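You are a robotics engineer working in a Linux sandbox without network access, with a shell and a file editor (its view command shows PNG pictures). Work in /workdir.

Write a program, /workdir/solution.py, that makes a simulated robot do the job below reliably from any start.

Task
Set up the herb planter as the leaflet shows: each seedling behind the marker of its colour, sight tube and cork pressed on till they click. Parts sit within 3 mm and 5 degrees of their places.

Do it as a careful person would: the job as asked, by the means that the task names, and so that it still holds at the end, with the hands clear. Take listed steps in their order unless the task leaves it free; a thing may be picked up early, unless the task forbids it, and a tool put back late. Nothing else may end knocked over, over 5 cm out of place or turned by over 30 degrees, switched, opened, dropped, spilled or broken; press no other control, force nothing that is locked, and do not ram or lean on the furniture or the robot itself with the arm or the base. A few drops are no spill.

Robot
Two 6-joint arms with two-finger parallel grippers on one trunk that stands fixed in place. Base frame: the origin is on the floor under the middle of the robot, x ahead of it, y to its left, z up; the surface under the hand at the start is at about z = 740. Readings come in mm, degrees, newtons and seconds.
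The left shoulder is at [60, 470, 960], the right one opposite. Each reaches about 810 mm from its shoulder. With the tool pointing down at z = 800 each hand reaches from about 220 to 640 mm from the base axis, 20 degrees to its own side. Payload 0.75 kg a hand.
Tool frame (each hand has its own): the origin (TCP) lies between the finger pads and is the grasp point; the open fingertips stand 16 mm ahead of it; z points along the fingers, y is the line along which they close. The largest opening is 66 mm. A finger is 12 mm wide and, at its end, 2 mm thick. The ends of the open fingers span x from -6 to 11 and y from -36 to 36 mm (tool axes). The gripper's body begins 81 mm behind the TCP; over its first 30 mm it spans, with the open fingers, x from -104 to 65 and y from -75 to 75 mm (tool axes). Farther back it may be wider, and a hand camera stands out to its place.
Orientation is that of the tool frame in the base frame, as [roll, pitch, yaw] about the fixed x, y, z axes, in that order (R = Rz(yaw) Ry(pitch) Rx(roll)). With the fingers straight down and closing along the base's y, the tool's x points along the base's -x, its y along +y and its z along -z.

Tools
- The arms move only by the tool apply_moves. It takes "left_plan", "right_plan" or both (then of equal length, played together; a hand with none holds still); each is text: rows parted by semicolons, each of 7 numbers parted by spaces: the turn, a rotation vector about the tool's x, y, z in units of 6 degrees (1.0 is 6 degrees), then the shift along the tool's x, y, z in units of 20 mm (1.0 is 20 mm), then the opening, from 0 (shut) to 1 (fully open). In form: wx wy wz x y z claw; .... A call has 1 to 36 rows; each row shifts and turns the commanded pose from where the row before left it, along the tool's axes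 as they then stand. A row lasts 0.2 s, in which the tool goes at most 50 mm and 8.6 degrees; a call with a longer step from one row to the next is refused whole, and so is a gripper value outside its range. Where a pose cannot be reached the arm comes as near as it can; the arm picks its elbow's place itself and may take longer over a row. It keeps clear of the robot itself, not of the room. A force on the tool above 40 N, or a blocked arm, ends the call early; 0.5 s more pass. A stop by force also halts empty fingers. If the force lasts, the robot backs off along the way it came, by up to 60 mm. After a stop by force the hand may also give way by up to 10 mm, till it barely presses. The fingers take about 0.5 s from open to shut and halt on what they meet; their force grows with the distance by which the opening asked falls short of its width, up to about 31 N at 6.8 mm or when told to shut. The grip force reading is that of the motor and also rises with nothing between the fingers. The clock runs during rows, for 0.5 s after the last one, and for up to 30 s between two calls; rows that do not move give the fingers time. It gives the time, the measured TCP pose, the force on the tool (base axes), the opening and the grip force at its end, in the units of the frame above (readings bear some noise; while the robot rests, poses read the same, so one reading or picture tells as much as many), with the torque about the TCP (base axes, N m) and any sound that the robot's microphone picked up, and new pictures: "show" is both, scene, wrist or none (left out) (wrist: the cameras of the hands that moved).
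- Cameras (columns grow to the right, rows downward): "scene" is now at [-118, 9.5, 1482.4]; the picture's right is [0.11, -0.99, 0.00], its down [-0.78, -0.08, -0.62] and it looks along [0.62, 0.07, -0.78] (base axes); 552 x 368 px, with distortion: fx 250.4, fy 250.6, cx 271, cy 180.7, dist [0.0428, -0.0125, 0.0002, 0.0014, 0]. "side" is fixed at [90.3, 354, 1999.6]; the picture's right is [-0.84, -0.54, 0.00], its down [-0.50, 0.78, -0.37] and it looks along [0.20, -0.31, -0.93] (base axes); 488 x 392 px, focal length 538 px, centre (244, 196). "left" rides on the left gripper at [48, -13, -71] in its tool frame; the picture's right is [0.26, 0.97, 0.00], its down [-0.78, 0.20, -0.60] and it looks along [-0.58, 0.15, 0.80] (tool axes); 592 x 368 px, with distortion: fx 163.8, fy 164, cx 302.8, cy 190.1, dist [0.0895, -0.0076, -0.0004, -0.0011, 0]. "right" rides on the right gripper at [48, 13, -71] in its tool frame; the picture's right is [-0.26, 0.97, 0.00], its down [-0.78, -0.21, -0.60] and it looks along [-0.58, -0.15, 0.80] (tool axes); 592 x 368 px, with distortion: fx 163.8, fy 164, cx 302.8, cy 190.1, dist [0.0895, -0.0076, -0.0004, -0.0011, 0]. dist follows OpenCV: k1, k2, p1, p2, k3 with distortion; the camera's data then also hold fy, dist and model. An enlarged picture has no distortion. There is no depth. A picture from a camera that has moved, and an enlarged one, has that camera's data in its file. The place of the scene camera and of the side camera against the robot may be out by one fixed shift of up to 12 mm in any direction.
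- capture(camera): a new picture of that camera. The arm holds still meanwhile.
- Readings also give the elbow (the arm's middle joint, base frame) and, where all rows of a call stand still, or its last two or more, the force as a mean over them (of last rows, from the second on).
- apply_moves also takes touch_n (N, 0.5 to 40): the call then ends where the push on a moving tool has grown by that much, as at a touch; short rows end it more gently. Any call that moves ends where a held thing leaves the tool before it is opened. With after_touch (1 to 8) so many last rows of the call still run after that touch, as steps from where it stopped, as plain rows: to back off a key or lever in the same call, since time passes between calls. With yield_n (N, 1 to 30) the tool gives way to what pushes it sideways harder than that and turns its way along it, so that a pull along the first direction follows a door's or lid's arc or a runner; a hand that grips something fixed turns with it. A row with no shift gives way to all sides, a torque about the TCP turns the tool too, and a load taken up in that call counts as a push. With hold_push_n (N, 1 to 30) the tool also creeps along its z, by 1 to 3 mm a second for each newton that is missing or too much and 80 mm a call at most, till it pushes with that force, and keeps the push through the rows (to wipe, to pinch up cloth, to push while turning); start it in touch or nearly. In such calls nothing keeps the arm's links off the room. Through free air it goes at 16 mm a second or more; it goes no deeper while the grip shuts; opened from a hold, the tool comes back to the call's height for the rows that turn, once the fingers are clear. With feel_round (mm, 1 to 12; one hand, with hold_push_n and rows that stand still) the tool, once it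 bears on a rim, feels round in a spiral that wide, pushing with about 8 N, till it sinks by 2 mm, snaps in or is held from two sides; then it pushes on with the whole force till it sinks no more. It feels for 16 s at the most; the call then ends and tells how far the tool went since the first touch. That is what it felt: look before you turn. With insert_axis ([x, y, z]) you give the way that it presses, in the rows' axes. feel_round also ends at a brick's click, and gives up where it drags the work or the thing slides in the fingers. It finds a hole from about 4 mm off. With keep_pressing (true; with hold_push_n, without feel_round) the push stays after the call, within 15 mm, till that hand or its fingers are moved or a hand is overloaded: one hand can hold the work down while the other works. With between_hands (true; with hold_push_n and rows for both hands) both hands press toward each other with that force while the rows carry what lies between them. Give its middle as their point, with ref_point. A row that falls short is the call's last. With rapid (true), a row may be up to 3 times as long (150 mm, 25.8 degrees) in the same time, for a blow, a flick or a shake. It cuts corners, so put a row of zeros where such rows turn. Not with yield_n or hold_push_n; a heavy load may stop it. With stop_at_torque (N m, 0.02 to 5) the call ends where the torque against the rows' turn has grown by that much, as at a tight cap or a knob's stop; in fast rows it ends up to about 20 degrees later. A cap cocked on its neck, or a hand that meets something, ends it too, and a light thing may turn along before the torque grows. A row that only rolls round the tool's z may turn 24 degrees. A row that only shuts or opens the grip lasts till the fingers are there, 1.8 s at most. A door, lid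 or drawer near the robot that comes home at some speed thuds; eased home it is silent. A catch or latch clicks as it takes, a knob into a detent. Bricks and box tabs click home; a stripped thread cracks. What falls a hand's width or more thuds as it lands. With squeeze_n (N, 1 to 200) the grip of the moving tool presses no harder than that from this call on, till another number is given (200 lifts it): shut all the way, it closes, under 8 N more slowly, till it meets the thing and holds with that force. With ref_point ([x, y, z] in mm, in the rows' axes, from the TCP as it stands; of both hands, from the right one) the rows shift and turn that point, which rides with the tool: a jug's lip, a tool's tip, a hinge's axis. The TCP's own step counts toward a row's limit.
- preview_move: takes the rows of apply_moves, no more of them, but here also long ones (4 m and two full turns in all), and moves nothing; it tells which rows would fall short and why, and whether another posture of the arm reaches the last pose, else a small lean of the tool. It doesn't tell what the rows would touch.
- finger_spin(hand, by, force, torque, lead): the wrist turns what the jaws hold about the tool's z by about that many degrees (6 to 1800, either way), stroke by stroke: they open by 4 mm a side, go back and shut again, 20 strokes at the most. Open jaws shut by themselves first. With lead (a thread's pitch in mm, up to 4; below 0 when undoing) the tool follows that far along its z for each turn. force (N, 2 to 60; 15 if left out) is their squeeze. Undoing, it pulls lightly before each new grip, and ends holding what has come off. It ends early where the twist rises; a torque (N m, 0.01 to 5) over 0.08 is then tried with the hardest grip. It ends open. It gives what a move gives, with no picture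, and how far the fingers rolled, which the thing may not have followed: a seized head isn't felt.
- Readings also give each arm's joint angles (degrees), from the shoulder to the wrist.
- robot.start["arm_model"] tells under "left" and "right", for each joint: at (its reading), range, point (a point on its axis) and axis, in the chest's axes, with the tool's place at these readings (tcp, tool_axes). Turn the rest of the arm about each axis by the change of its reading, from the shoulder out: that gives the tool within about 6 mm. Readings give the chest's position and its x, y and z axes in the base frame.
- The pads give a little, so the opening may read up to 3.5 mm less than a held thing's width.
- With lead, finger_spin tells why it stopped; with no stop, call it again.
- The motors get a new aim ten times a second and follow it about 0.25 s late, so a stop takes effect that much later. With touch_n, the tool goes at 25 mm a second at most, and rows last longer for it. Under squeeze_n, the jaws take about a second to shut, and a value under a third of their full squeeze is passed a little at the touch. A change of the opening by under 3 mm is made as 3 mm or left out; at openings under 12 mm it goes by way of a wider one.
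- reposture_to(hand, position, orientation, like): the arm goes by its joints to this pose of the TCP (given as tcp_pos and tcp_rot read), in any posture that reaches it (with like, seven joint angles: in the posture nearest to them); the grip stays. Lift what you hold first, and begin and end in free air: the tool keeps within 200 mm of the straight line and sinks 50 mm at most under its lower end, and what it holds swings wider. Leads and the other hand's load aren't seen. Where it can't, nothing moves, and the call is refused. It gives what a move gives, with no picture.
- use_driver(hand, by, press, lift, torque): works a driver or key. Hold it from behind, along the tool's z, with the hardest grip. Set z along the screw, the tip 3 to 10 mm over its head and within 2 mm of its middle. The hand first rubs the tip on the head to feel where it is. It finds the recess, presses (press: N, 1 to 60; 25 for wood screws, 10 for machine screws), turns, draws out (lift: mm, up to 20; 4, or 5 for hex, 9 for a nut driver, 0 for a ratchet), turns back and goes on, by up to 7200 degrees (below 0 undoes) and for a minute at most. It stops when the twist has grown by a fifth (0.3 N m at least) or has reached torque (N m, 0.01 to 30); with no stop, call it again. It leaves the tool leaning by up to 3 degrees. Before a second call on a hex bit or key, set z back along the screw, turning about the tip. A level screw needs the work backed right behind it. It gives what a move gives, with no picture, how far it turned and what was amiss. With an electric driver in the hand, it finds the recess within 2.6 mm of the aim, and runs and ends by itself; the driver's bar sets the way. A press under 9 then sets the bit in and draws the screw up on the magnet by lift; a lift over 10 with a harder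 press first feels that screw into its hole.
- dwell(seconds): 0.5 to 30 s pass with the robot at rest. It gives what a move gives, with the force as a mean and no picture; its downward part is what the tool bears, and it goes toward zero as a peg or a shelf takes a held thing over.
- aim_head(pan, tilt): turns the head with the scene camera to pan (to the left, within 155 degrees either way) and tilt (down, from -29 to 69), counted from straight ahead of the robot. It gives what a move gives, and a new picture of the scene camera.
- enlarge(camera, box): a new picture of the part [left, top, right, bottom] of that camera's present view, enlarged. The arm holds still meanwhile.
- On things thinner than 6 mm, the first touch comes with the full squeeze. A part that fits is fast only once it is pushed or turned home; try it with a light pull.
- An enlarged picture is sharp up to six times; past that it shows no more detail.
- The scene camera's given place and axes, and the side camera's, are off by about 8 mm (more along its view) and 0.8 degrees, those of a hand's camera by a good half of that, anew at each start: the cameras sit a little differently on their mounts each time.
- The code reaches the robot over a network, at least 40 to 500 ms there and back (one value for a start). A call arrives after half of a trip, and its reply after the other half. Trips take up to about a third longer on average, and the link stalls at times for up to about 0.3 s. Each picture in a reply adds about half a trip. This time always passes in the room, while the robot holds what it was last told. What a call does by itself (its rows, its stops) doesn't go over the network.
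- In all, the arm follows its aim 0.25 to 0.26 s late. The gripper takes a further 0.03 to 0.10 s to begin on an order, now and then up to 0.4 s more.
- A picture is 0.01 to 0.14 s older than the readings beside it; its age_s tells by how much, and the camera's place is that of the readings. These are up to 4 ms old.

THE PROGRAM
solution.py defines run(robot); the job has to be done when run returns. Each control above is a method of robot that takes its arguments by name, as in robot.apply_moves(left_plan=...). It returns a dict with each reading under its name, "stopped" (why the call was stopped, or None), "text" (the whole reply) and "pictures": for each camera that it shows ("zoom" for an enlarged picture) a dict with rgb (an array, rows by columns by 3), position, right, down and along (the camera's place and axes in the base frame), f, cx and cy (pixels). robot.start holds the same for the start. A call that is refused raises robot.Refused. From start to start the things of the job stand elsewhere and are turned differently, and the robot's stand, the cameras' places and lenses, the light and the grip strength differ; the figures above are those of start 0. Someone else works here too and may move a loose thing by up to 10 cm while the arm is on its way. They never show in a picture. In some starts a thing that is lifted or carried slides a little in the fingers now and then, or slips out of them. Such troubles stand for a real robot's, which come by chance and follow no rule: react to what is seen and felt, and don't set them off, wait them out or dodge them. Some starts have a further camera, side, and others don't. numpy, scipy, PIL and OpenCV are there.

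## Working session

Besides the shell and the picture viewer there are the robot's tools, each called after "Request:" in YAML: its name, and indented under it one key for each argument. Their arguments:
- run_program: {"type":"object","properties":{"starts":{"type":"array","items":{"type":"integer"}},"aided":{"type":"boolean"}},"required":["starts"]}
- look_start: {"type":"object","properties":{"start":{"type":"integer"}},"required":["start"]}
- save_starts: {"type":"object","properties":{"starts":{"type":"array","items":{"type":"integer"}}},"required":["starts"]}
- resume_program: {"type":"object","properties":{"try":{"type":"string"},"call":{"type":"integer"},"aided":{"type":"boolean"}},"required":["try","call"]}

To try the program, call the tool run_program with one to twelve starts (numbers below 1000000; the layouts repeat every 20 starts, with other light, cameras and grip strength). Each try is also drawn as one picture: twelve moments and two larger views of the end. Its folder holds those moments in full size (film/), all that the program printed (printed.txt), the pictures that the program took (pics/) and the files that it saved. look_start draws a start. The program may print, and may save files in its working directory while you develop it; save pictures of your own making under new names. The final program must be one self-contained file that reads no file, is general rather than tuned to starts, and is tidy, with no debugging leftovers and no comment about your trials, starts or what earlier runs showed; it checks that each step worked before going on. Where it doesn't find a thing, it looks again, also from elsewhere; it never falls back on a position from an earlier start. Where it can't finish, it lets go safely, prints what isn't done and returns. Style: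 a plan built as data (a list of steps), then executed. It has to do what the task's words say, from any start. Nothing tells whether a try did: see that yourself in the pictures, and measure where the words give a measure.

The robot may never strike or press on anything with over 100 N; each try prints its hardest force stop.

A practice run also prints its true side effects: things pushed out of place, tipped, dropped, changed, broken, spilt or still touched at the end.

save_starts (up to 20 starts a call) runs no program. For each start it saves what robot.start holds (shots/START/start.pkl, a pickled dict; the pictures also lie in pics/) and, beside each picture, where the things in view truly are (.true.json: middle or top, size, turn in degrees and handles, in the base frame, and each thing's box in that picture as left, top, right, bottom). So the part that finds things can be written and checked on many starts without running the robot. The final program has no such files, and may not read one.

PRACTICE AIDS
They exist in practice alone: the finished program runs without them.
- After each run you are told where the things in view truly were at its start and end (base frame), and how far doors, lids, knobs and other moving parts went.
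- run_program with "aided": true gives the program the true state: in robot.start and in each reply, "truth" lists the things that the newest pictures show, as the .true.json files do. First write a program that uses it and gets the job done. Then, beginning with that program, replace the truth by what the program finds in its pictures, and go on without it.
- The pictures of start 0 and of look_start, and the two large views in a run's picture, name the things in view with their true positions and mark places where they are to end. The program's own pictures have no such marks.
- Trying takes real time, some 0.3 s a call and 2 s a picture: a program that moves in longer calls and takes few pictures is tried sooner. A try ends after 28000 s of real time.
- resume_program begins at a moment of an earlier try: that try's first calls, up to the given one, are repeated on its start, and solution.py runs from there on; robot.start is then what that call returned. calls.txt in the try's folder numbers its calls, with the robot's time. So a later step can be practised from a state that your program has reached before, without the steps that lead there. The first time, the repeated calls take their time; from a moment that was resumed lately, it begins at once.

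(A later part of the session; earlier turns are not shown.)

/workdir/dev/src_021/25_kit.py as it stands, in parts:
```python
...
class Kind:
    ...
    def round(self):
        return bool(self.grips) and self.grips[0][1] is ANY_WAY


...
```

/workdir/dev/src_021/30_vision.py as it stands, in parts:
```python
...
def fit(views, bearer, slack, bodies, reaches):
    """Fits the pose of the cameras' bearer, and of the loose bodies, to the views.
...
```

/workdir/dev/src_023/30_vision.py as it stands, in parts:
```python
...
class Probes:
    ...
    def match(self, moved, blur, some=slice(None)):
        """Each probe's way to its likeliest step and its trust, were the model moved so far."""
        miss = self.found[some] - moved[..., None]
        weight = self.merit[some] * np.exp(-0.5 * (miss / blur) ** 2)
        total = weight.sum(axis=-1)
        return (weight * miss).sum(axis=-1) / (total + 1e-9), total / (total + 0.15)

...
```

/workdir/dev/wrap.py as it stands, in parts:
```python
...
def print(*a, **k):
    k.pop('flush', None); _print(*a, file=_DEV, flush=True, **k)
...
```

```bash
cd /workdir; cat src/20_shapes.py; cat dev/wrap.py; cat dev/build.sh; cat dev/lg dev/tr; ls runs | tail -20
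```

```text
# ---------------------------------------------------------------------------------- shapes

COLOURS = {
    'board': (205, 180, 155), 'blue': (52, 78, 128), 'bamboo': (196, 128, 64),
    'clay': (200, 86, 58), 'walnut': (135, 84, 50), 'cork': (205, 148, 92),
    'red': (225, 48, 40), 'white': (225, 200, 185), 'glass': (150, 150, 148),
    'purple': (100, 44, 105), 'yellow': (200, 148, 30), 'orange': (205, 80, 26),
    'soil': (84, 60, 48), 'table': (205, 160, 122), 'unknown': (128, 128, 128),
}
STUFF = {name: index for index, name in enumerate(COLOURS)}


def tones(rgb):
    """Logarithmic colour, in which light and colour cast are mere offsets."""
    return np.log(np.asarray(rgb, np.float32) + 12.0)


def tint(tone):
    return tone - tone.mean(axis=-1, keepdims=True)


TONES = tones(list(COLOURS.values()))
GLOSS = np.array([name in ('blue', 'purple', 'yellow', 'orange', 'red') for name in COLOURS])


class Shape:
    """The surfaces of a thing, to trace rays and gaps, and the edges that pictures show of it."""

    def __init__(self):
        self.bands, self.blocks, self.limbs, self.curves = [], [], [], []
        self.corners = np.zeros((0, 3))

    def lathe(self, stuff, profile, rings=(), limbs=(), at=(0, 0)):
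        """A turned surface; rings and limbs number the profile's points and spans that show."""
        for index, ((r0, z0), (r1, z1)) in enumerate(zip(profile, profile[1:])):
            self.bands.append((*at, r0, z0, r1, z1, STUFF[stuff]))
            if index in limbs:
                self.limbs.append((*at, r0, z0, r1, z1))
        for index in rings:
            self.ring(*profile[index], at)
        radius, heights = max(r for r, _ in profile), [z for _, z in profile]
        self._extend([at[0] - radius, at[1] - radius, min(heights)],
                     [at[0] + radius, at[1] + radius, max(heights)])
        return self

    def hull(self, stuff, points, holes=()):
        """A convex solid, with upright holes (x, y, radius) through it."""
        planes = np.unique(np.round(ConvexHull(points).equations, 6), axis=0)
        self.blocks.append((planes, STUFF[stuff], holes))
        self._extend(*points)
        return self

    def box(self, stuff, xs, ys, zs, holes=()):
        return self.hull(stuff, [(x, y, z) for x in xs for y in ys for z in zs], holes)

    def ring(self, radius, height, at=(0, 0)):
        angle = np.linspace(0, 2 * np.pi, max(24, int(radius * 8)), endpoint=False)
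        cos, sin = np.cos(angle), np.sin(angle)
        self.curves.append((np.c_[at[0] + radius * cos, at[1] + radius * sin, 0 * cos + height],
                            np.c_[-sin, cos, 0 * cos]))
        return self

    def line(self, start, end, trim=0.7):
        self.curves.append(self._line(start, end, trim))
        return self

    def frame(self, xs, ys, height, trim=0.7):
        """The four edges of a level rectangle."""
        for x in xs:
            self.line((x, ys[0], height), (x, ys[1], height), trim)
        for y in ys:
            self.line((xs[0], y, height), (xs[1], y, height), trim)
        return self

    @staticmethod
    def _line(start, end, trim):
        start, end = np.array(start, float), np.array(end, float)
        length, way = norm(end - start), unit(end - start)
        run = np.linspace(trim, length - trim, max(3, int(length / 0.8)))
        return start + run[:, None] * way, np.tile(way, (len(run), 1))

    def _extend(self, *points):
        self.corners = np.vstack([self.corners, points])
        self.low, self.high = self.corners.min(axis=0), self.corners.max(axis=0)

    def edges(self, eye):
        """Points and tangents of each edge, with the outlines of round faces as seen from eye."""
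        curves = list(self.curves)
        for x, y, r0, z0, r1, z1 in self.limbs:
            reach = max(np.hypot(eye[0] - x, eye[1] - y), 1e-6)
            cos = (r0 + (r1 - r0) * (eye[2] - z0) / (z1 - z0)) / reach
            for sign in (1, -1) if abs(cos) < 0.97 else ():
                angle = np.arctan2(eye[1] - y, eye[0] - x) + sign * np.arccos(cos)
                curves.append(self._line(*[(x + r * np.cos(angle), y + r * np.sin(angle), z)
                                           for r, z in ((r0, z0), (r1, z1))], 0.7))
        return curves

    def cloud(self):
        """Some points of the shape's edges."""
        return np.vstack([points[::8] for points, _ in self.curves])

    def clearance(self, points):
        """A lower bound of each point's distance from the shape, with its hollows filled."""
        gaps = [(points @ planes[:, :3].T + planes[:, 3]).max(axis=1)
                for planes, _, _ in self.blocks]
        for x, y, r0, z0, r1, z1, _ in self.bands:
            gaps.append(np.maximum(np.hypot(points[:, 0] - x, points[:, 1] - y) - max(r0, r1),
                                   np.abs(points[:, 2] - (z0 + z1) / 2) - abs(z1 - z0) / 2))
        return np.min(gaps, axis=0)

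    def trace(self, eye, rays):
        """For each unit ray from eye: the distance to the first surface, its stuff and normal."""
        depth, stuff = np.full(len(rays), np.inf), np.full(len(rays), -1)
        normal = np.zeros((len(rays), 3))
        rays = np.where(np.abs(rays) < 1e-9, 1e-9, rays)
        ends = np.stack([(self.low - 0.1 - eye) / rays, (self.high + 0.1 - eye) / rays])
        near = np.flatnonzero(ends.max(axis=0).min(axis=1) > ends.min(axis=0).max(axis=1).clip(0))
        if not len(near):
            return depth, stuff, normal
        rays = rays[near]

        def hit(t, valid, kind, facing):
            valid = valid & (t > 0) & (t < depth[near])
            depth[near[valid]], stuff[near[valid]] = t[valid], kind
            normal[near[valid]] = np.broadcast_to(facing, rays.shape)[valid]

        for x, y, r0, z0, r1, z1, kind in self.bands:
            flat = eye[:2] - (x, y)
            if z0 == z1:
                t = (z0 - eye[2]) / rays[:, 2]
                radius = np.linalg.norm(flat + t[:, None] * rays[:, :2], axis=1)
                hit(t, (radius - r0) * (radius - r1) <= 0, kind, UP)
                continue
            slope = (r1 - r0) / (z1 - z0)
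            r_eye, r_ray = r0 + slope * (eye[2] - z0), slope * rays[:, 2]
            a = (rays[:, :2] ** 2).sum(axis=1) - r_ray ** 2 + 1e-12
            b = rays[:, :2] @ flat - r_eye * r_ray
            square = b * b - a * (flat @ flat - r_eye ** 2)
            for sign in (1, -1):
                t = (sign * np.sqrt(square.clip(0)) - b) / a
                z = eye[2] + t * rays[:, 2]
                out = np.c_[unit(flat + t[:, None] * rays[:, :2]), 0 * t - slope]
                hit(t, (square > 0) & ((z - z0) * (z - z1) <= 0), kind, unit(out))
        for planes, kind, holes in self.blocks:
            slant = rays @ planes[:, :3].T + 1e-12
            t = -(planes[:, :3] @ eye + planes[:, 3]) / slant
            entries = np.where(slant < 0, t, -np.inf)
            entry = entries.max(axis=1)
            valid = entry < np.where(slant > 0, t, np.inf).min(axis=1)
            for x, y, radius in holes:
                valid &= np.linalg.norm(eye[:2] + entry[:, None] * rays[:, :2] - (x, y),
                                        axis=1) > radius
            hit(entry, valid, kind, planes[entries.argmax(axis=1), :3])
        return depth, stuff, normal




# ======================= development only =======================
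import pickle, time, traceback, os, glob, json
np.set_printoptions(precision=1, suppress=True, linewidth=220)
LOG, TRUTH, CALLS = [], {}, [0]
_DEV = open('dev.txt', 'w'); _print = print
def print(*a, **k):
    k.pop('flush', None); _print(*a, file=_DEV, flush=True, **k)
OPT = json.load(open('/workdir/dev/opt.json')) if os.path.exists('/workdir/dev/opt.json') else {}
class Spy:
    def __init__(s, robot): s._r = robot; s.start = robot.start; s.Refused = robot.Refused; s.t = 0
    def __getattr__(s, name):
        def call(**k):
            CALLS[0] += 1
            r = getattr(s._r, name)(**k); s.t = r.get('t', s.t)
            for p in (r.get('pictures') or {}).values(): p['call'] = CALLS[0]
            if r.get('truth'): TRUTH['now'] = r['truth']
            extra = [l for l in r['text'].split('\n') if not l.startswith(('left', 'right', 'chest', 't:', 'head')) and name == 'apply_moves']
            if extra: print('      #%d' % CALLS[0], extra)
            return r
        return call
def say(*a): print('#%d' % CALLS[0], *a, flush=True)
_vinit = View.__init__
def _vi(s, picture, mount=None): _vinit(s, picture, mount); s.call = picture.get('call')
View.__init__ = _vi
NAMES = {id(k.shape): n for n, k in KINDS.items()}
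LAST = {}
_frun = Fit.run
def _fr(s, views, reaches):
    before, b0 = [b.pose for b in s.bodies], s.bearer
    _frun(s, views, reaches)
    e = dict(calls=[v.call for v in views], mount=views[0].mount, bearer=b0, start=s.start, slack=s.slacks[0], reaches=reaches, out=(s.bearer, s.doubt), truth=TRUTH.get('now'), tag=LAST.get('tag'), gap=LAST.get('gap'),
             bodies=[dict(name=NAMES.get(id(b.shape)), before=p, start=b.start, pose=b.pose, slack=b.slack, rides=b.rides, used=b.used, pivot=b.pivot[:3, 3], seen=b.seen, support=b.support) for b, p in zip(s.bodies, before)])
    if reaches in ((2, 2), (30, 10, 5, 3)) or len(views) > 1: LOG.append(e)
    if LAST.get('tag'):
        if reaches not in ((2, 2), (30, 10, 5, 3)):
            LAST['n'] = LAST.get('n', 0) + 1
            return s
        t = 'fit%d %s d=%s %.2f' % (LAST.pop('n', 0), LAST['tag'], step_between(s.start, s.bearer), s.support)
        for b, q in zip(s.bodies, e['bodies']):
            if b.rides and b.used or q['name'] and q['name'] == LAST.get('focus') and np.allclose(b.start, LAST.get('fpose')):
                t += ' | %s %s %d/%.2f' % (q['name'], -b.way_back(), b.seen, b.support)
            elif q['name'] and b.seen > 20 and b.support < 0.35: t += ' | ?%s %d/%.2f' % (q['name'], b.seen, b.support)
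        say('   ', t)
    return s
Fit.run = _fr
def wrap(cls, name, before=None, after=None):
    f = getattr(cls, name)
    def g(s, *a, **k):
        if before: before(s, *a, **k)
        try: return f(s, *a, **k)
        finally:
            if after: after(s, *a, **k)
    setattr(cls, name, g)
def _lb(s, hand, focus=None, *a, **k): LAST.update(tag=hand.side, gap=hand.gap, focus=focus and focus.name, fpose=focus.pose if focus else np.eye(4))
def _la(s, hand, *a, **k):
    LAST['tag'] = None
    if LAST.get('put'):
        part, step, spin = LAST['put']
        P = hand.pose @ hand.hold if hand.part else part.pose
        if P is not None: say('      off', step_between(spin, inverse(s.bench.seat(step)) @ P), 'gap', hand.gap, 'F', hand.force)
wrap(Job, 'look', _lb, _la)
wrap(Job, 'calibrate', lambda s, h: LAST.update(tag='cal ' + h.side, gap=60, focus=None, fpose=np.eye(4)), lambda s, h: (LAST.update(tag=None), say('calibrated', h.side, h.mount[:3, 3], LAST.get('sharp'), 'true-read', step_between(h.read_pose, h.pose))))
_fm = find_mount
def find_mount(*a):
    r = _fm(*a); LAST['sharp'] = '%.2f' % r[1]; return r
def _desc(T): return 'h%.0f t%.0f' % (np.degrees(np.arctan2(-T[0, 1], T[1, 1])), np.degrees(np.arccos(-T[2, 2])))
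wrap(Job, 'fetch', lambda s, part, grip: say('FETCH', part.name, part.pose[:3, 3], 'lean %.0f' % lean_of(part.pose), grip.hand.side, _desc(part.pose @ grip.tool), 't', s.robot.t))
wrap(Job, 'put', lambda s, h, step, spin: (LAST.update(put=(h.part, step, spin)), say('PUT', step.name, step.at if step.name == 'stop' else '', 'gap', h.gap, _desc(s.bench.seat(step) @ spin @ inverse(h.hold)))), lambda s, *a: LAST.update(put=None))
wrap(Job, 'press', lambda s, part: say('PRESS', part.name))
def _lu(s, goal, point, within):
    lv = carry(goal, point)[2]
    say('      line_up %d' % (CALLS[0] - LAST['c']), step_between(goal @ pose(point), s.gauge.pose(s.dipped(s.angles, point, lv)) @ pose(point)), 'up %.1f' % (carry(s.pose, point)[2] - lv)); LAST['goal'] = goal
wrap(Hand, 'line_up', lambda s, *a: LAST.update(c=CALLS[0]), _lu)
wrap(Hand, 'sink', lambda s, *a: LAST.update(c=CALLS[0]), lambda s, point, h: say('      sink %d' % (CALLS[0] - LAST['c']), step_between(LAST['goal'] @ pose(point), s.pose @ pose(point)), 'F', s.force))
wrap(Hand, 'set_fingers', None, lambda s, o, **k: o == 0 and say('      shut', s.gap))
wrap(Hand, 'push', None, lambda s, goal, point, force: say('      push', force, step_between(goal @ pose(point), s.pose @ pose(point)), 'F', s.force))
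def _sv(s, *a):
    e = LOG[-1] if LOG else {}
    say('survey missing', [p.name for p in s.parts if p.pose is None], ' '.join('%s %.2f' % (b['name'].replace('seedling', 's').replace('marker', 'm'), b['support']) for b in e.get('bodies', ()) if b['name'] and b['support'] < 0.65))
    for q in TRUTH.get('now') or ():
        if q['tilt'] > 5: print('   TILTED', q['name'], q['centre'], q['yaw'], q['tilt'])
wrap(Bench, 'survey', None, _sv)
import io, sys
JOINT = []
_cmd = Hand.command
def _c(s, aims, rest=1, **k):
    f, names = sys._getframe(1), []
    while f and len(names) < 5:
        if f.f_code.co_name not in ('g', '<lambda>'): names.append(f.f_code.co_name)
        f = f.f_back
    e = dict(call=CALLS[0] + 1, side=s.side, by=names, part=s.part and s.part.name, aim0=s.aim, q0=s.angles, aims=list(aims), strain=s.strain, sag=s.sag, hold=s.hold, F0=s.force)
    try: _cmd(s, aims, rest, **k)
    finally:
        e.update(aim=s.aim, q=s.angles, F=s.force, pose=s.pose, J=s.slopes(s.angles, s.hold[:3, 3] if s.part else PAD)); JOINT.append(e)
Hand.command = _c
class _P(pickle.Pickler):
    def persistent_id(s, o):
        if isinstance(o, Spy): return ('robot', 0)
        if isinstance(o, Kind): return ('kind', [n for n, k in KINDS.items() if k is o][0])
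        if isinstance(o, Step) and o in PLAN: return ('step', PLAN.index(o))
        if isinstance(o, type) and globals().get(o.__name__) is o and o.__module__ == Job.__module__: return ('cls', o.__name__)
class _U(pickle.Unpickler):
    def persistent_load(s, p): return {'robot': lambda: LAST['robot'], 'kind': lambda: KINDS[p[1]], 'step': lambda: PLAN[p[1]], 'cls': lambda: globals()[p[1]]}[p[0]]()
STATES = {}
def _dump(s, *a):
    f = io.BytesIO(); _P(f).dump(s.__dict__); STATES[CALLS[0]] = f.getvalue()
    pickle.dump(STATES, open('states.pkl', 'wb'))
wrap(Job, 'advance', _dump)
_jinit = Job.__init__
def _ji(s, robot):
    LAST['robot'] = robot
    if OPT.get('resume'):
        r, c = OPT['resume']; CALLS[0] = c
        s.__dict__.update(_U(io.BytesIO(pickle.load(open('/workdir/runs/%s/states.pkl' % r, 'rb'))[c])).load())
    else: _jinit(s, robot)
Job.__init__ = _ji
_run = run
def run(robot):
    t = time.time()
    if OPT.get('steps'):
        _co = Job.carry_out
        Job.carry_out = lambda s, step: _co(s, step) if PLAN.index(step) in OPT['steps'] else True
    try: _run(Spy(robot))
    except Exception: print(traceback.format_exc())
    for q in TRUTH.get('now') or (): print(q['name'], q['centre'], q['yaw'], q['tilt'], q['foot_top_z'])
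    pickle.dump(LOG, open('log.pkl', 'wb')); pickle.dump(JOINT, open('joint.pkl', 'wb'))
    say('END real %.0fs cpu %.0fs' % (time.time() - t, time.process_time()))
#!/bin/bash
cd /workdir
python3 - "$@" <<'P'
import glob,sys
s='\n\n\n'.join(open(f).read().strip('\n') for f in sorted(glob.glob('src/*.py')))+'\n'
if 'final' not in sys.argv: s+=open('dev/wrap.py').read()
open('solution.py','w').write(s);compile(s,'s','exec');print(len(s.split('\n')),'lines')
P
#!/bin/bash
# lg RUN FROM TO : compact log
f=$(ls /workdir/runs/$1/dev.txt 2>/dev/null || echo /workdir/runs/$1/printed.txt)
awk -v a=${2:-0} -v b=${3:-99999} '{ if (match($0,/#[0-9]+/)) n=substr($0,RSTART+1,RLENGTH-1)+0; if (n>=a && n<=b) print }' $f | sed -E 's/ +/ /g; s/\[ /[/g; s/-0\. /0 /g; s/-0\.\]/0]/g; s/([0-9])\. /\1 /g; s/([0-9])\. ?\]/\1]/g; s/ \]/]/g' | cut -c1-${W:-190}
#!/bin/bash
# troubles of runs
for d in /workdir/runs/$1; do echo "== $(basename $d)"; grep -v "^#[0-9]* \+\(fit\|off\|line_up\|sink\|push\|shut\|FETCH\|PUT\|PRESS\|calib\)" $d/dev.txt | grep -v "\] -\?[0-9.]* [0-9]* \[\|heard: snap" | sed -E 's/ +/ /g' | cut -c1-${W:-170} | awk '{k=$0; sub(/#[0-9]+/,"",k); if (c[k]++<1) print}' | head -${N:-14}; done
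018_start3
018_start8
019_start0
020_start3
021_start0
021_start1
022_start1
022_start3
023_start0
023_start10
023_start11
023_start14
023_start6
023_start8
024_start11
024_start3
024_start6
024_start8
025_start8
026_start8
```

```bash
cd /workdir; grep -l -i "slip" runs/*/dev.txt runs/*/printed.txt 2>/dev/null | head -20; grep -h -i "slip" runs/*/dev.txt runs/*/printed.txt | cut -c1-200 | sort | uniq -c | sort -rn | head; ls runs/023_start0; cat runs/023_start0/printed.txt | cut -c1-250 | tail -30; ls runs | wc -l
```

```text
runs/023_start6/dev.txt
runs/018_start0/printed.txt
      1 chives marker: the chives marker has slipped out of the right hand
      1 <run_path>.Trouble: the chives seedling has slipped out of the right hand
      1     raise Trouble(f'the {self.part.name} has slipped out of the {self.side} hand')
calls.txt
dev.txt
film
film.png
log.pkl
pics
printed.txt
solution.py
states.pkl
48
```

```bash
cd /workdir; dev/tr '023*'; dev/lg 023_start0 0 140 | head -70
```

```text
== 023_start0
#7 survey missing [] 
cork: the cork does not sit in its place
#163 survey missing [] float 0.00
Not done: []
#567 END real 1101s cpu 286s
== 023_start10
#7 survey missing [] 
cork: the cork does not sit in its place
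#183 survey missing [] float 0.00
parsley seedling: the parsley seedling does not sit in its place
Not done: ['parsley seedling', 'basil seedling', 'chives seedling', 'basil marker', 'chives marker', 'parsley marker']
#579 END real 1069s cpu 285s
== 023_start11
#9 survey missing [] 
float: the float does not sit in its place
deck: the deck does not go into its place
#294 survey missing ['deck'] cork 0.57
 TILTED bamboo deck [284.0, 278.0, 1008.0] -89.0 18
#536 survey missing ['deck'] 
 TILTED bamboo deck [283.0, 276.0, 1006.0] -90.0 18
cork: the left camera does not show the cork where it was
#615 survey missing [] float 0.00
chives pot: the pot does not sit in its place
parsley seedling: the parsley seedling does not sit in its place
Not done: ['parsley seedling', 'basil seedling', 'chives seedling', 'basil marker', 'chives marker', 'parsley marker']
#1021 END real 1868s cpu 470s
== 023_start14
#7 survey missing [] 
float: the float does not sit in its place
#644 survey missing [] float 0.00
Not done: []
#644 END real 1172s cpu 279s
== 023_start6
#7 survey missing [] 
deck: the deck does not sit in its place
parsley seedling: the parsley seedling does not sit in its place
#438 survey missing [] float 0.00
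basil seedling: the basil seedling does not sit in its place
chives marker: the right camera does not show the chives marker where it was
 #762 ['stops so far: 1, the hardest at 40 N', 'stopped in row 6 (right hand): the force on the tool passed its limit at 40 N (the readings are from after the stop); the 
chives marker: stopped in row 6 (right hand): the force on the tool passed its limit at 40 N (the readings are from after the stop); the commanded pose is now the measure
 #763 ['stops so far: 2, the hardest at 40 N', 'stopped in row 7 (right hand): the arm was blocked; the commanded pose is now the measured one']
chives marker: stopped in row 7 (right hand): the arm was blocked; the commanded pose is now the measured one
 #764 ['stops so far: 3, the hardest at 40 N', 'stopped in row 7 (right hand): the force on the tool passed its limit at 40 N (the readings are from after the stop); the 
chives marker: stopped in row 7 (right hand): the force on the tool passed its limit at 40 N (the readings are from after the stop); the commanded pose is now the measure
 #765 ['stops so far: 3, the hardest at 40 N', 'stopped in row 7 (right hand): the held thing left the tool; the commanded pose is now the measured one']
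chives marker: the chives marker has slipped out of the right hand
== 023_start8
#7 survey missing [] 
deck: the deck sticks on the way to its seat
#84 survey missing ['deck'] 
 TILTED bamboo deck [288.0, 283.0, 1004.0] -91.0 30
 TILTED bamboo deck [288.0, 276.0, 1004.0] -91.0 32
 TILTED bamboo deck [292.0, 281.0, 1007.0] -91.0 33
 TILTED bamboo deck [289.0, 282.0, 1014.0] -91.0 31
 TILTED bamboo deck [291.0, 276.0, 1008.0] -91.0 32
 TILTED bamboo deck [295.0, 281.0, 1008.0] -90.0 31
Not done: ['deck', 'sight tube', 'cork', 'basil pot', 'chives pot', 'parsley pot', 'parsley seedling', 'basil seedling', 'chives seedling', 'basil marker', 'chives marker
#154 END real 334s cpu 85s
#7 survey missing [] 
#13 fit0 cal left d=[6.6 11.5 -1 -2.2 1.8 -2.5] 0.96
#13 calibrated left [47 -10.6 -67.6] 0.75 true-read [-5.1 8.2 -1 -2.1 1.9 3.5]
#20 fit0 cal right d=[4.6 -5.9 -1 1.6 1.6 0.5] 0.90
#20 calibrated right [51.9 14.3 -74.3] 0.64 true-read [-3.7 -1.9 -1 1.5 1.7 -2.5]
#20 FETCH float [384.6 198.9 752] lean 0 left h-35 t10 t 45.1
#23 fit1 left d=[0.2 -0.4 1.2 0 0 0] 0.90 | float [0.1 -0.1 0 0 0 0] 54/0.94
#27 fit1 left d=[0.2 0.4 -0.5 0 -0.2 0.2] 0.90 | float [-0.2 0 0 0 0 0] 235/0.99
#27 line_up 0 [0.7 -0.3 0 0.2 0.1 0.2] up 5.5
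#28 sink 1 [1.5 -0.9 -0.2 0 -0.1 0.2] F [-1.6 1.3 1.2]
#29 shut 6.8
#31 fit1 left d=[0.1 -0.1 -0.3 -0.1 0 0] 0.88 | float [0.4 0 0.1 -0.2 -0.6 0.2] 194/0.98
#32 PUT float gap 6.8 h-44 t10
#35 fit2 left d=[3.1 -1.1 1 0.1 -0.1 0.2] 0.93 | trough [0.3 0.5 0 0 0 0] 1460/0.95 | float [0.6 -0.2 -0.4 -0.2 -0.7 0] 216/0.99
#35 off [2.5 -1.7 53.5 -0.3 -0.6 0.1] gap 6.8 F [-4.8 3.7 -0.1]
#38 fit1 left d=[0.1 0.2 0.2 0 0 0.1] 0.93 | trough [0.1 0.1 0 0 0 0] 1382/0.96 | float [0.6 0 -0.3 0 -0.9 0] 209/0.99
#38 off [0.7 -1.3 30.4 -0.9 -0.9 0.1] gap 6.8 F [-1.1 -0.6 1.2]
#39 line_up 1 [0.7 -0.3 0 -0.7 -0.8 0.1] up 4.4
#41 sink 2 [-0.2 -1.1 -5.3 -0.5 -0.4 0] F [0.2 -0.3 1.5]
#43 fit1 left d=[0 -0.1 -0.4 0.1 -0.1 0] 0.93 | trough [0.1 0.1 0 0 0 0] 1382/0.95 | float [-0.2 0 -0.2 0 0.4 0] 207/1.00
#43 off [-0.3 -1 18.5 -0.1 -0.1 0] gap 6.8 F [0.2 -0.3 1.5]
#46 fit1 left d=[-0.1 0.1 0.2 0 0.1 0] 0.92 | trough [0.2 0.1 0 0 0 0] 1468/0.95 | float [0 -0.1 1.2 -0.2 -0.3 0.1] 189/0.82
#46 off [1.2 -1.8 -1 -0.2 -0.6 0.1] gap 6.8 F [-2.8 1.2 6.2]
#51 fit1 left d=[0.1 -0.7 0.6 0.2 0.1 0.1] 0.93 | float [-0.4 -0.7 -0.2 -1.1 -1.3 0] 200/0.89
#51 off [0.8 -2.4 -0.8 -1.4 -1.8 0.1] gap 19.7 F [0.6 0 -2]
#51 FETCH deck [390.5 -1.4 752] lean 0 left h0 t25 t 89.8
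#53 fit1 left d=[-0.3 -0.3 -1.1 -0.4 -0.3 -0.4] 0.93 | deck [-0.7 0.5 0 0 0 -0.2] 798/0.92
#57 fit1 left d=[0.5 0.1 -0.2 0 -0.1 0] 0.89 | deck [0.4 0.6 0 0 0 0.2] 1412/0.84
#57 line_up 0 [0.5 0 0 0.1 0 -0.4] up 7.2
#58 sink 1 [0.6 0.7 -1 0.3 -0.2 -0.2] F [-2 3.4 1.4]
#59 shut 28.9
#61 fit1 left d=[0.1 -1.3 0.7 0 0.3 0.3] 0.92 | deck [0 0.2 0 -0.2 -0.7 0.1] 1176/0.94
#62 PUT deck gap 28.6 h0 t25
#66 fit1 left d=[1 -1.9 -0.8 0.3 0 0.2] 0.92 | trough [-0.4 -1.1 0 0 0 -0.1] 1846/0.92 | deck [0.1 0.3 0 0.3 -0.2 -0.1] 2019/0.87
#66 off [2.3 1.5 40.1 0 0.2 0.1] gap 28.6 F [-1.2 0.4 -0.3]
#70 fit1 left d=[-0.2 0 0.5 -0.1 0 0] 0.93 | trough [-0.1 0.3 0 0 0 0.1] 2170/0.93 | deck [0 -0.1 0 0 0 0] 1992/0.89
#70 off [-0.9 -2.6 33.7 -0.5 -0.2 -0.2] gap 28.6 F [5.4 -6.6 -2]
#72 line_up 2 [0.5 0.4 0 0.3 -0.4 0] up 4.8
#73 sink 1 [0.5 1.6 -5.5 0.7 -0.3 0.2] F [-5.7 6.1 -0.9]
#76 fit1 left d=[-0.1 0.4 0 -0.1 0 0] 0.90 | trough [-0.1 0.2 0 0 0 0.1] 2313/0.90 | deck [0 0.1 0 0.1 0.2 0] 2065/0.86
#76 off [0.4 1.9 23.6 0.6 -0.2 0.1] gap 28.6 F [-5.7 6.1 -0.9]
#80 fit1 left d=[0.2 -0.7 -0.2 0.1 0.2 -0.1] 0.91 | trough [-0.1 -0.6 0 0 0 -0.2] 2518/0.92 | deck [0 0.2 -0.1 0.1 -0.1 0] 2076/0.88
#80 off [1.1 -0.8 12.8 -0.3 -0.3 0.5] gap 28.6 F [-0.8 0.2 1.2]
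#83 line_up 3 [0.3 0.3 0 -0.1 0 0.3] up 4.2
#86 sink 3 [-0.3 0.7 -4.4 0.4 0.2 -0.1] F [-3.8 5.1 0.2]
#89 fit1 left d=[-0.1 -0.4 -0.1 0 0.2 0] 0.92 | trough [-0.2 -0.3 0 0 0 0.1] 2064/0.91 | deck [0.3 -0.1 -0.4 -0.4 -0.7 0.2] 1564/0.85
#89 off [-0.6 0.6 2.5 0.8 -0.4 -0.2] gap 28.9 F [-3.8 5.1 0.2]
#93 fit1 left d=[-0.1 0.2 0.3 -0.1 0.1 0] 0.86 | trough [0.1 0.1 0 0 0 0] 2067/0.86 | deck [0 0 0.1 -0.1 0.4 0] 1557/0.88
#93 off [0.5 -0.1 0.4 0.1 0.2 0] gap 28.9 F [-0.6 -2.9 9.5]
#98 fit1 left d=[0.6 1 0 -0.1 0.2 0.1] 0.90 | deck [0.6 0.7 -0.9 0.1 0.3 0.1] 1375/0.88
#98 off [0.6 -0.4 0.1 0.1 0.4 0] gap 41.9 F [1.3 -1.8 -2.9]
#98 FETCH tube [530.4 199.7 752] lean 0 left h-35 t15 t 145.4
#100 fit2 left d=[0.6 -0.8 -0.2 0 -0.1 0] 0.87 | tube [0.5 -0.4 0 0 0 0] 77/0.80
#104 fit1 left d=[0.1 0.4 0 -0.1 0 0] 0.88 | tube [0.1 -0.1 0 0 0 0] 332/0.91
#104 line_up 0 [-0.3 0 0 0.1 0 -0.2] up 7.1
#105 sink 1 [-0.7 -0.7 -1.2 -0.2 0.1 0] F [-1.9 1.5 1.6]
#106 shut 24.6
#108 fit1 left d=[-0.1 0.1 -0.2 -0.2 -0.1 0] 0.89 | tube [0.9 -0.7 -0.8 0.1 -0.8 0] 224/0.93
#109 PUT sight tube gap 24.6 h-35 t14
#112 fit1 left d=[1.2 2.9 -1 -0.3 0.4 -0.2] 0.90 | tube [0.2 -0.3 -0.4 -0.5 -0.4 0.4] 182/0.94
#112 off [-1.3 -0.3 25.2 0 -0.7 -0.2] gap 24.6 F [-3 1.4 0]
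#115 fit1 left d=[-0.5 -0.6 0.5 0.1 -0.2 0] 0.94 | tube [0.1 0 -0.3 0.1 -0.1 -0.1] 188/0.92
#115 off [1.3 1.6 13.7 -0.2 -0.5 0.1] gap 24.6 F [-1.3 0.7 1.4]
#118 line_up 3 [-0.4 -0.3 0 -0.7 0 -0.4] up 4.0
#119 sink 1 [-2.5 0.9 -5 -0.5 0.3 -0.4] F [-0.6 0 0.1]
#121 fit1 left d=[-0.4 -0.1 0.4 -0.1 -0.2 0] 0.95 | tube [0 0.1 0.2 0.2 0.2 -0.1] 228/0.93
#121 off [-0.8 -0.2 1.7 -0.6 0.5 -0.6] gap 24.6 F [-0.6 0 0.1]
#124 fit1 left d=[-0.2 -0.2 0.2 0 0 0.1] 0.93 | tube [0 -0.1 0 -0.2 -0.2 0.2] 227/0.93
#124 off [0.4 -1.2 1 -0.3 -0.6 -0.1] gap 24.6 F [-5.1 4.4 4.9]
#129 fit1 left d=[0.3 -0.2 0.2 0.1 0.1 0.1] 0.94 | tube [0.2 -0.3 -0.4 0.2 -0.3 0] 308/0.91
```

```bash
cd /workdir; ls runs/018_start0; grep -n -B22 -A12 "Traceback" runs/018_start0/printed.txt | cut -c1-200 | sed -E 's/ +/ /g' | head -50; tail -3 runs/018_start0/calls.txt | cut -c1-300; ls runs | tr '\n' ' '
```

```text
calls.txt
film
film.png
log.pkl
pics
printed.txt
solution.py
309-#590 fit left d=[ 0.8 -0.1 -0.3 0. 0.3 -0.3] sup 0.93 | pot [ 0.4 0.1 0. 0. 0. -0. ] 420/0.95 | basil seedling [ 0.1 -0. -0.2 -0. -0.1 0. ] 307/0.95
310-#590 off seat [ 0.7 -2. 45.3 -0.3 -0.1 -0.5] gap 32.1 F [-4. 4.1 -0.4]
311-#597 settle 7 [-0.2 -0.8 -0.6 -0.5 -0.4 0.2]
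312-#598 lower 8.1 [-0.5 0.8 -7.4 -0. -0.1 0.4] F [ 0.6 -0.2 1.8]
313-#600 fit left d=[-0. -0.1 -0.2 -0.2 -0.1 -0.1] sup 0.90 | pot [-0.1 -0.3 0. 0. 0. -0. ] 404/0.88 | basil seedling [ 0. 0. 0.2 -0. 0.4 0. ] 304/0.93
314-#600 off seat [ 0. 1.7 31.2 0.7 0.4 0.1] gap 32.1 F [ 0.6 -0.2 1.8]
315-#601 lower 33.2 [ 1.4 -0.6 -28.8 -0.2 -0.2 0.2] F [-1.1 1.4 5.4]
316-#603 fit left d=[-0.7 -0.4 -0.4 -0.3 -0.3 -0.1] sup 0.80 | pot [ 0.4 -0. 0. 0. 0. 0. ] 373/0.92 | basil seedling [ 0.3 -0. -0.4 0. 0.8 -0. ] 182/0.95
317-#603 off seat [0.4 1.2 2.2 0.9 0.3 0.3] gap 32.1 F [-1.1 1.4 5.4]
318-#606 fit left d=[-0.3 0. -0.2 -0.3 -0.3 -0.1] sup 0.81 | pot [-0.1 -0.2 -0. 0. 0. -0. ] 377/0.89 | basil seedling [ 0.1 -0. 0.1 0.1 0.6 -0.2] 181/0.95
319-#606 off seat [0.1 0.9 1.9 1. 0.5 0.4] gap 32.1 F [ 0.9 -0.7 -0.9]
320-#610 fit left d=[1.2 0.4 0.9 0.5 0.6 0.1] sup 0.93 | basil seedling [ 0.7 0.5 0.6 -0.6 0.1 0. ] 215/0.96
321-#610 off seat [-0. 0.5 2.5 0.4 0.7 0.4] gap 41.0 F [ 1.4 0. -2. ]
322-#610 FETCH chives seedling [ 302.6 -190.6 752. ] -> chives seedling right cost 1.7 h10 t35 y-1 t 880.5
323-#613 fit right d=[ 5.2 2.4 0.2 0.3 -0.8 0.6] sup 0.80 | chives seedling [ 0.6 -0.4 0. -0. 0. 0. ] 104/0.68
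324-#615 settle 2 [ 0.4 0.4 0.6 -0.1 0.1 -0.3]
325-#618 fit right d=[ 0.4 0.4 1.4 -0. 0.2 -0.1] sup 0.90 | chives seedling [-0.2 0.5 -0. 0. -0. 0. ] 414/0.93
326-#625 settle 7 [-0.3 0.1 0.1 -0.3 0.3 -0.2]
327-#626 shut 31.9
328-#628 fit right d=[ 0. 0.7 0.2 -0.3 0.1 -0.1] sup 0.92 | chives seedling [-0.1 -0.8 -0. -0.1 -0.3 0.1] 342/0.92
329-#629 PUT chives seedling gap 31.9
330- #630 stopped in row 6 (right hand): the held thing left the tool; the commanded pose is now the measured one ['stopped in row 6 (right hand): the held thing left the tool; the commanded pose
331:Traceback (most recent call last):
332- File "solution.py", line 1632, in run
333- try: _run(Spy(robot))
334- ~~~~^^^^^^^^^^^^
335- File "solution.py", line 1555, in run
336- job.carry_out(step)
337- ~~~~~~~~~~~~~^^^^^^
338- File "solution.py", line 1546, in carry_out
339- self.put(leg)
340- ~~~~~~~~^^^^^
341- File "solution.py", line 1600, in g
342- try: return f(s, *a, **k)
343- ~^^^^^^^^^^^^
628 909.2 s enlarge
629 912.7 s apply_moves
630 915.1 s apply_moves
001_start0 003_start0 004_start0 005_start0 005_start14 005_start6 006_start0 006_start14 006_start6 007_start0 007_start23 008_start26 008_start34 008_start48 008_start51 009_start62 010_start70 011_start0 012_start0 013_start0 014_start0 015_start0 016_start0 017_start0 017_start1 017_start3 018_start0 018_start1 018_start3 018_start8 019_start0 020_start3 021_start0 021_start1 022_start1 022_start3 023_start0 023_start10 023_start11 023_start14 023_start6 023_start8 024_start11 024_start3 024_start6 024_start8 025_start8 026_start8 
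```

```bash
cd /workdir; ls runs/018_start0/film; sed -n '344,380p' runs/018_start0/printed.txt | cut -c1-200
```

```text
00_0s.png
01_43s.png
02_67s.png
03_112s.png
04_157s.png
05_224s.png
06_280s.png
07_389s.png
08_538s.png
09_706s.png
10_786s.png
11_915s.png
  File "solution.py", line 1510, in put
    self.travel(hand, goal(step.clear + HOVER))
    ~~~~~~~~~~~^^^^^^^^^^^^^^^^^^^^^^^^^^^^^^^^
  File "solution.py", line 1397, in travel
    hand.follow(sum(way_to(self.bench, hand, goal), []))
    ~~~~~~~~~~~^^^^^^^^^^^^^^^^^^^^^^^^^^^^^^^^^^^^^^^^^
  File "solution.py", line 1102, in follow
    self.command(aims[first:first + 34])
    ~~~~~~~~~~~~^^^^^^^^^^^^^^^^^^^^^^^^
  File "solution.py", line 1086, in command
    raise Trouble(f'the {self.part.name} has slipped out of the {self.side} hand')
<run_path>.Trouble: the chives seedling has slipped out of the right hand

level float [511.0, 117.0, 792.0] -68.0 0 [759.0, 825.0]
bamboo deck [511.0, -5.0, 807.0] -90.0 0 [796.0, 819.0]
slotted plant pot [512.0, 64.0, 805.0] -90.0 0 [786.0, 824.0]
basil seedling [513.0, 64.0, 828.0] -89.0 0 [790.0, 867.0]
basil marker [530.0, -210.0, 779.0] -90.0 0 [752.0, 806.0]
slotted plant pot [511.0, -4.0, 805.0] -90.0 0 [786.0, 824.0]
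chives seedling [305.0, -202.0, 797.0] -98.0 0 [752.0, 842.0]
chives marker [390.0, -210.0, 779.0] -90.0 0 [752.0, 806.0]
slotted plant pot [511.0, -75.0, 805.0] -91.0 0 [786.0, 824.0]
parsley seedling [511.0, -74.0, 825.0] -91.0 0 [790.0, 860.0]
parsley marker [460.0, -210.0, 779.0] -90.0 0 [752.0, 806.0]
clear sight tube [512.0, 118.0, 835.0] -90.0 0 [812.0, 857.0]
cork stopper [510.0, -128.0, 814.0] -84.0 0 [801.0, 827.0]
knurled gland nut [333.0, -325.0, 747.0] -90.0 0 [740.0, 755.0]
knurled gland nut [402.0, -325.0, 747.0] -90.0 0 [740.0, 755.0]
potting board [430.0, -5.0, 754.0] -90.0 0 [740.0, 768.0]
#630 END real 1254s cpu 283s
```

View /workdir/runs/018_start0/film.png

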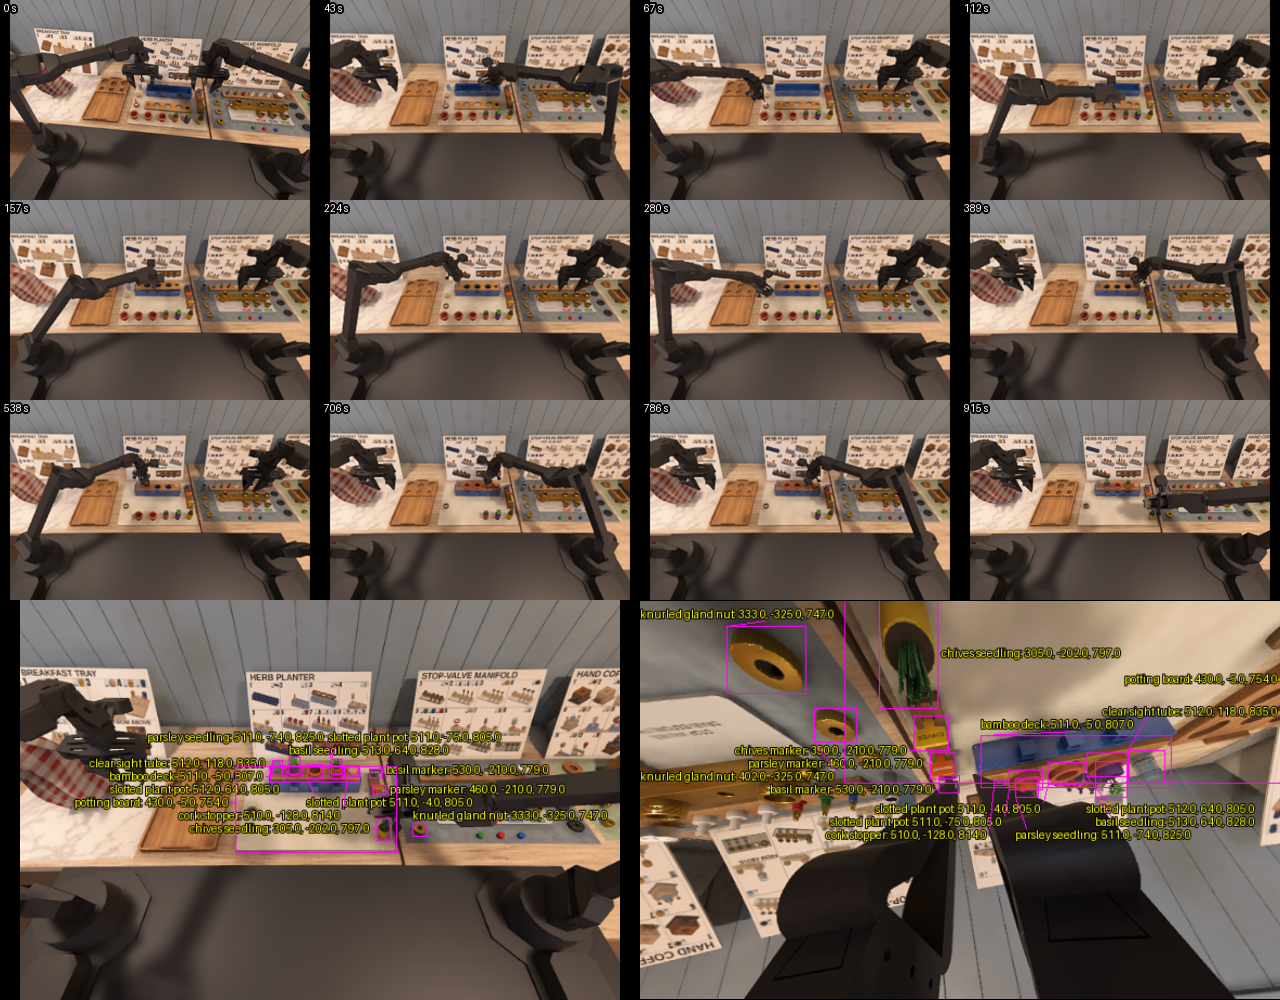

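```bash
cd /workdir/dev; cat > t40.py <<'E'
import re,glob,sys,numpy as np,collections
S=collections.defaultdict(list);low=[]
for f in sorted(glob.glob('/workdir/runs/%s/dev.txt'%sys.argv[1])):
    for l in open(f):
        m=re.match(r'#(\d+)\s+fit(\d) (left|right) d=\[.*?\] ([\d.]+)(.*)',l)
        if not m: continue
        S['fit'].append(float(m[4]));S['tiers'].append(int(m[2]))
        if float(m[4])<0.68: low.append((f.split('/')[-2],m[1],'fit',m[4]))
        for n,seen,sup in re.findall(r'\| ([a-z ]+) \[.*?\] (\d+)/([\d.]+)',m[5]):
            if int(seen)>12:
                S[n.split()[-1]].append(float(sup))
                if float(sup)<0.62: low.append((f.split('/')[-2],m[1],n,seen,sup))
        for n,seen,sup in re.findall(r'\| \?([a-z ]+) (\d+)/([\d.]+)',m[5]): S['?'+n.split()[-1]].append(int(seen))
for k,v in S.items(): print(k,len(v),np.percentile(v,[0,1,5,25,50,95,100]).round(2))
print(len(low));print(*[' '.join(x).replace('start','') for x in low[:int(sys.argv[2])]],sep='; ')
E
python3 t40.py '02[34]*' 70; cat pecks.py
```

```text
fit 1053 [0.4  0.72 0.81 0.88 0.91 0.96 0.99]
tiers 1053 [1. 1. 1. 1. 1. 2. 3.]
float 115 [0.72 0.82 0.85 0.94 0.99 1.   1.  ]
trough 352 [0.48 0.64 0.84 0.91 0.94 0.98 0.99]
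deck 272 [0.68 0.77 0.83 0.88 0.91 0.95 0.97]
tube 42 [0.8  0.81 0.85 0.91 0.93 0.98 1.  ]
cork 67 [0.04 0.39 0.62 0.76 0.84 0.94 0.96]
?tube 3 [24.  24.  24.  24.  24.  30.3 31. ]
board 50 [0.67 0.7  0.76 0.9  0.93 0.99 1.  ]
pot 130 [0.72 0.73 0.78 0.85 0.9  0.96 1.  ]
seedling 188 [0.72 0.73 0.77 0.86 0.9  0.97 0.99]
marker 229 [0.24 0.84 0.87 0.93 0.96 1.   1.  ]
?marker 6 [ 21.    21.1   21.5   25.25  32.   187.25 230.  ]
?pot 16 [ 22.    22.6   25.    47.25  66.5  164.5  181.  ]
?deck 1 [122. 122. 122. 122. 122. 122. 122.]
?seedling 7 [ 41.    41.06  41.3   46.    53.   221.3  230.  ]
13
023_0 177 cork 206 0.61; 023_0 192 cork 276 0.57; 023_11 611 cork 79 0.04; 023_11 747 fit 0.60; 023_6 270 cork 214 0.60; 023_6 668 fit 0.60; 023_6 668 trough 1342 0.58; 023_6 684 fit 0.67; 023_6 758 fit 0.51; 023_6 758 trough 1284 0.48; 023_6 761 fit 0.40; 023_6 761 trough 1145 0.51; 023_6 761 chives marker 440 0.24
import glob,re,sys
from collections import defaultdict
T=defaultdict(list)
for pat in sys.argv[1:]:
  for d in sorted(glob.glob('/workdir/runs/'+pat)):
    try: L=open(d+'/dev.txt').read().split('\n')
    except: continue
    cur=None
    for l in L:
        m=re.search(r'PUT (\S+( \S+)?) .*gap (\S+)',l)
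        if m:
            n=l.split('PUT ')[1].split('  ')[0].split(' (')[0].split()[-1]; n+='' if n!='deck' else str(round(float(m.group(3))/10))
            cur=[0]; T[n].append((d.split('start')[1],cur))
        elif 'FETCH' in l or 'PRESS' in l: cur=None
        elif cur and 'line_up' in l: cur[0]+=1
for k,v in T.items(): print(k,' '.join('%s:%d'%(a,b[0]) if b[0]>1+k.startswith('deck') else '.' for a,b in v))
```

```bash
cd /workdir; dev/lg 023_start6 655 690 | head -24; echo; dev/lg 023_start11 736 756; echo;  dev/lg 023_start6 748 762
```

```text
#655 PUT chives marker gap 34.7 h10 t59
#658 fit2 right d=[2.8 1 -0.1 0.2 0.2 0.3] 0.81 | trough [-0.3 -0.1 0 0 0 -0.1] 1348/0.85 | chives marker [0 0.1 -0.3 0.6 -2.4 -0.4] 318/1.00
#658 off [2.5 0.1 21.3 -0.9 -2 0.2] gap 34.7 F [-3.8 -7.4 1.6]
#661 fit1 right d=[0.3 -0.1 0 0 0.2 0] 0.77 | trough [-0.1 0 0 0 0 0] 1343/0.75 | chives marker [0.1 0 0 0.3 -0.1 0.1] 330/0.98
#661 off [1.2 0.1 17.9 -0.1 -0.3 -0.2] gap 34.7 F [2.6 4.1 -2.2]
#663 line_up 2 [-0.3 0.2 0 0.1 0.3 -0.1] up 5.6
#666 sink 3 [0.2 0.9 0.6 0.4 0 -0.2] F [0.5 1.7 0.9]
#668 fit2 right d=[0.2 -0.1 -0.6 0 -0.1 0.1] 0.60 | trough [0 0 0 0 0 -0.1] 1342/0.58 | chives marker [0 0 0.2 0 0.6 0.1] 341/0.96
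#668 off [0.2 0.8 18 0.4 0.6 -0.2] gap 34.7 F [0.5 1.7 0.9]
#671 fit1 right d=[0 -0.2 0.8 0 0.1 0] 0.85 | trough [0 0 0 0 0 0] 1329/0.89 | chives marker [0.1 0.1 -0.3 0 -0.7 -0.2] 320/1.00
#671 off [0.7 -0.1 23.4 0.3 -0.8 -0.1] gap 34.7 F [5.4 9 -3]
#676 line_up 5 [0.3 -0.4 0 0.4 -0.8 -0.3] up 10.9
#679 sink 3 [-0.2 0.6 -0.9 0.6 -0.8 -0.1] F [-0.4 1.7 1.7]
#681 fit2 right d=[0.4 0 -0.5 -0.1 0.1 0] 0.69 | trough [-0.1 0 0 0 0 0] 1335/0.65 | chives marker [0.1 0 -0.1 0 -0.7 0] 332/0.98
#681 off [0.6 0.5 16.6 0.6 -1.4 -0.1] gap 34.7 F [-0.4 1.7 1.7]
#684 fit1 right d=[-1 0.1 0.6 0 -0.5 -0.1] 0.67 | trough [0.3 0 0 0 0 0.1] 1334/0.64 | chives marker [0 0 0.1 -0.2 0.6 0] 324/0.99
#684 off [-0.2 2.1 23.4 0.5 -0.1 0.2] gap 34.7 F [0.4 1.5 -3.5]
#685 line_up 1 [-0.2 -0.3 0 0.2 0.2 -0.3] up 9.2
#688 sink 3 [1.3 -0.6 0.3 0 -0.3 -0.3] F [-0.3 0.5 3.4]
#690 fit1 right d=[0.1 0 -0.5 0.1 0.1 0.1] 0.83 | trough [0 0 0 0 0 -0.1] 1349/0.82 | chives marker [-0.1 0 0.1 0.1 0.2 0.1] 330/0.99
#690 off [1.3 -0.5 17.7 0 0 -0.3] gap 34.7 F [-0.3 0.5 3.4]

#737 fit1 right d=[0.5 0.5 0.1 0 -0.3 0] 0.90 | pot [0.1 0.3 0 0 0 0] 674/0.88
#739 line_up 2 [0.5 -0.3 0 -0.4 -0.3 0] up 4.3
#740 sink 1 [-0.3 -0.2 -1 -0.3 0 -0.1] F [-1.9 -5.8 2.1]
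#741 shut 51.1
#743 fit1 right d=[-0.7 -1.7 0 0.2 0 0.5] 0.86 | ?pot 85/0.17 | pot [-1.3 -0.4 -0.3 0.1 -0.5 -0.2] 588/0.93
#744 PUT chives pot gap 51.1 h45 t34
#747 fit2 right d=[1.5 1.7 0.5 -0.1 -0.3 -0.5] 0.60 | pot [0 0 0.2 -0.1 0.6 0.1] 320/0.97
#747 off [3.1 -1.2 43.6 -0.1 0.4 -1.1] gap 51.1 F [0.9 0.4 1.6]
#750 fit1 right d=[0.1 1.3 -0.5 -0.1 0 0.1] 0.90 | pot [0.1 -0.1 -0.1 0 -0.4 0.2] 412/0.89
#750 off [0.2 2.9 29.7 0.6 -0.3 0] gap 51.1 F [1 0.6 1.3]
#753 line_up 3 [-0.7 0.7 0 -0.1 0.1 0] up 5.0
#755 sink 2 [-1.6 -0.4 -7.1 -0.6 0.5 0.2] F [-4 -3.5 1]

#750 line_up 5 [0.3 -0.4 0 0.1 -0.3 -0.1] up 13.2
#753 sink 3 [-1.2 -1.7 -2.9 -0.2 0.1 -0.1] F [-2.5 -2.8 1.4]
#755 fit1 right d=[0.1 0.2 0 0 0 0] 0.84 | trough [0 0 0 0 0 0] 1298/0.85 | chives marker [-0.1 0 0.3 -0.1 3.9 0.7] 333/0.99
#755 off [-2.9 -0.8 15.1 -0.3 4 -0.4] gap 34.7 F [-2.5 -2.8 1.4]
#758 fit3 right d=[0.5 -1.4 -8.2 0.3 0.1 0.8] 0.51 | trough [0 0 0 0 0 -0.1] 1284/0.48 | ?pot 45/0.16 | ?tube 24/0.35 | chives marker [0.1 -0.1 -0.3 0.5 11.5 1.4] 276/0.94
#758 off [-3.3 0.6 7.3 -0.7 10.3 -1] gap 34.4 F [-1.8 -1.7 7.3]
#759 push 5 [-4.1 -0.5 -15.9 1.5 3.1 -0.7] F [7.5 9 0.3]
#761 fit3 right d=[-12.3 -8.5 11 0 -0.6 1.9] 0.40 | trough [0.4 0.3 0 0 0 -0.2] 1145/0.51 | ?pot 117/0.26 | ?pot 77/0.28 | ?chives seedling 50/0.00 | ?basil marker 230/0.32 | ?tube 24/0.15 |
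#761 off [-4.1 -0.5 -8.7 1.4 3.2 -0.7] gap 34.4 F [7.5 9 0.3]
chives marker: the right camera does not show the chives marker where it was
 #762 ['stops so far: 1, the hardest at 40 N', 'stopped in row 6 (right hand): the force on the tool passed its limit at 40 N (the readings are from after the stop); the commanded pose is no
chives marker: stopped in row 6 (right hand): the force on the tool passed its limit at 40 N (the readings are from after the stop); the commanded pose is now the measured one
```

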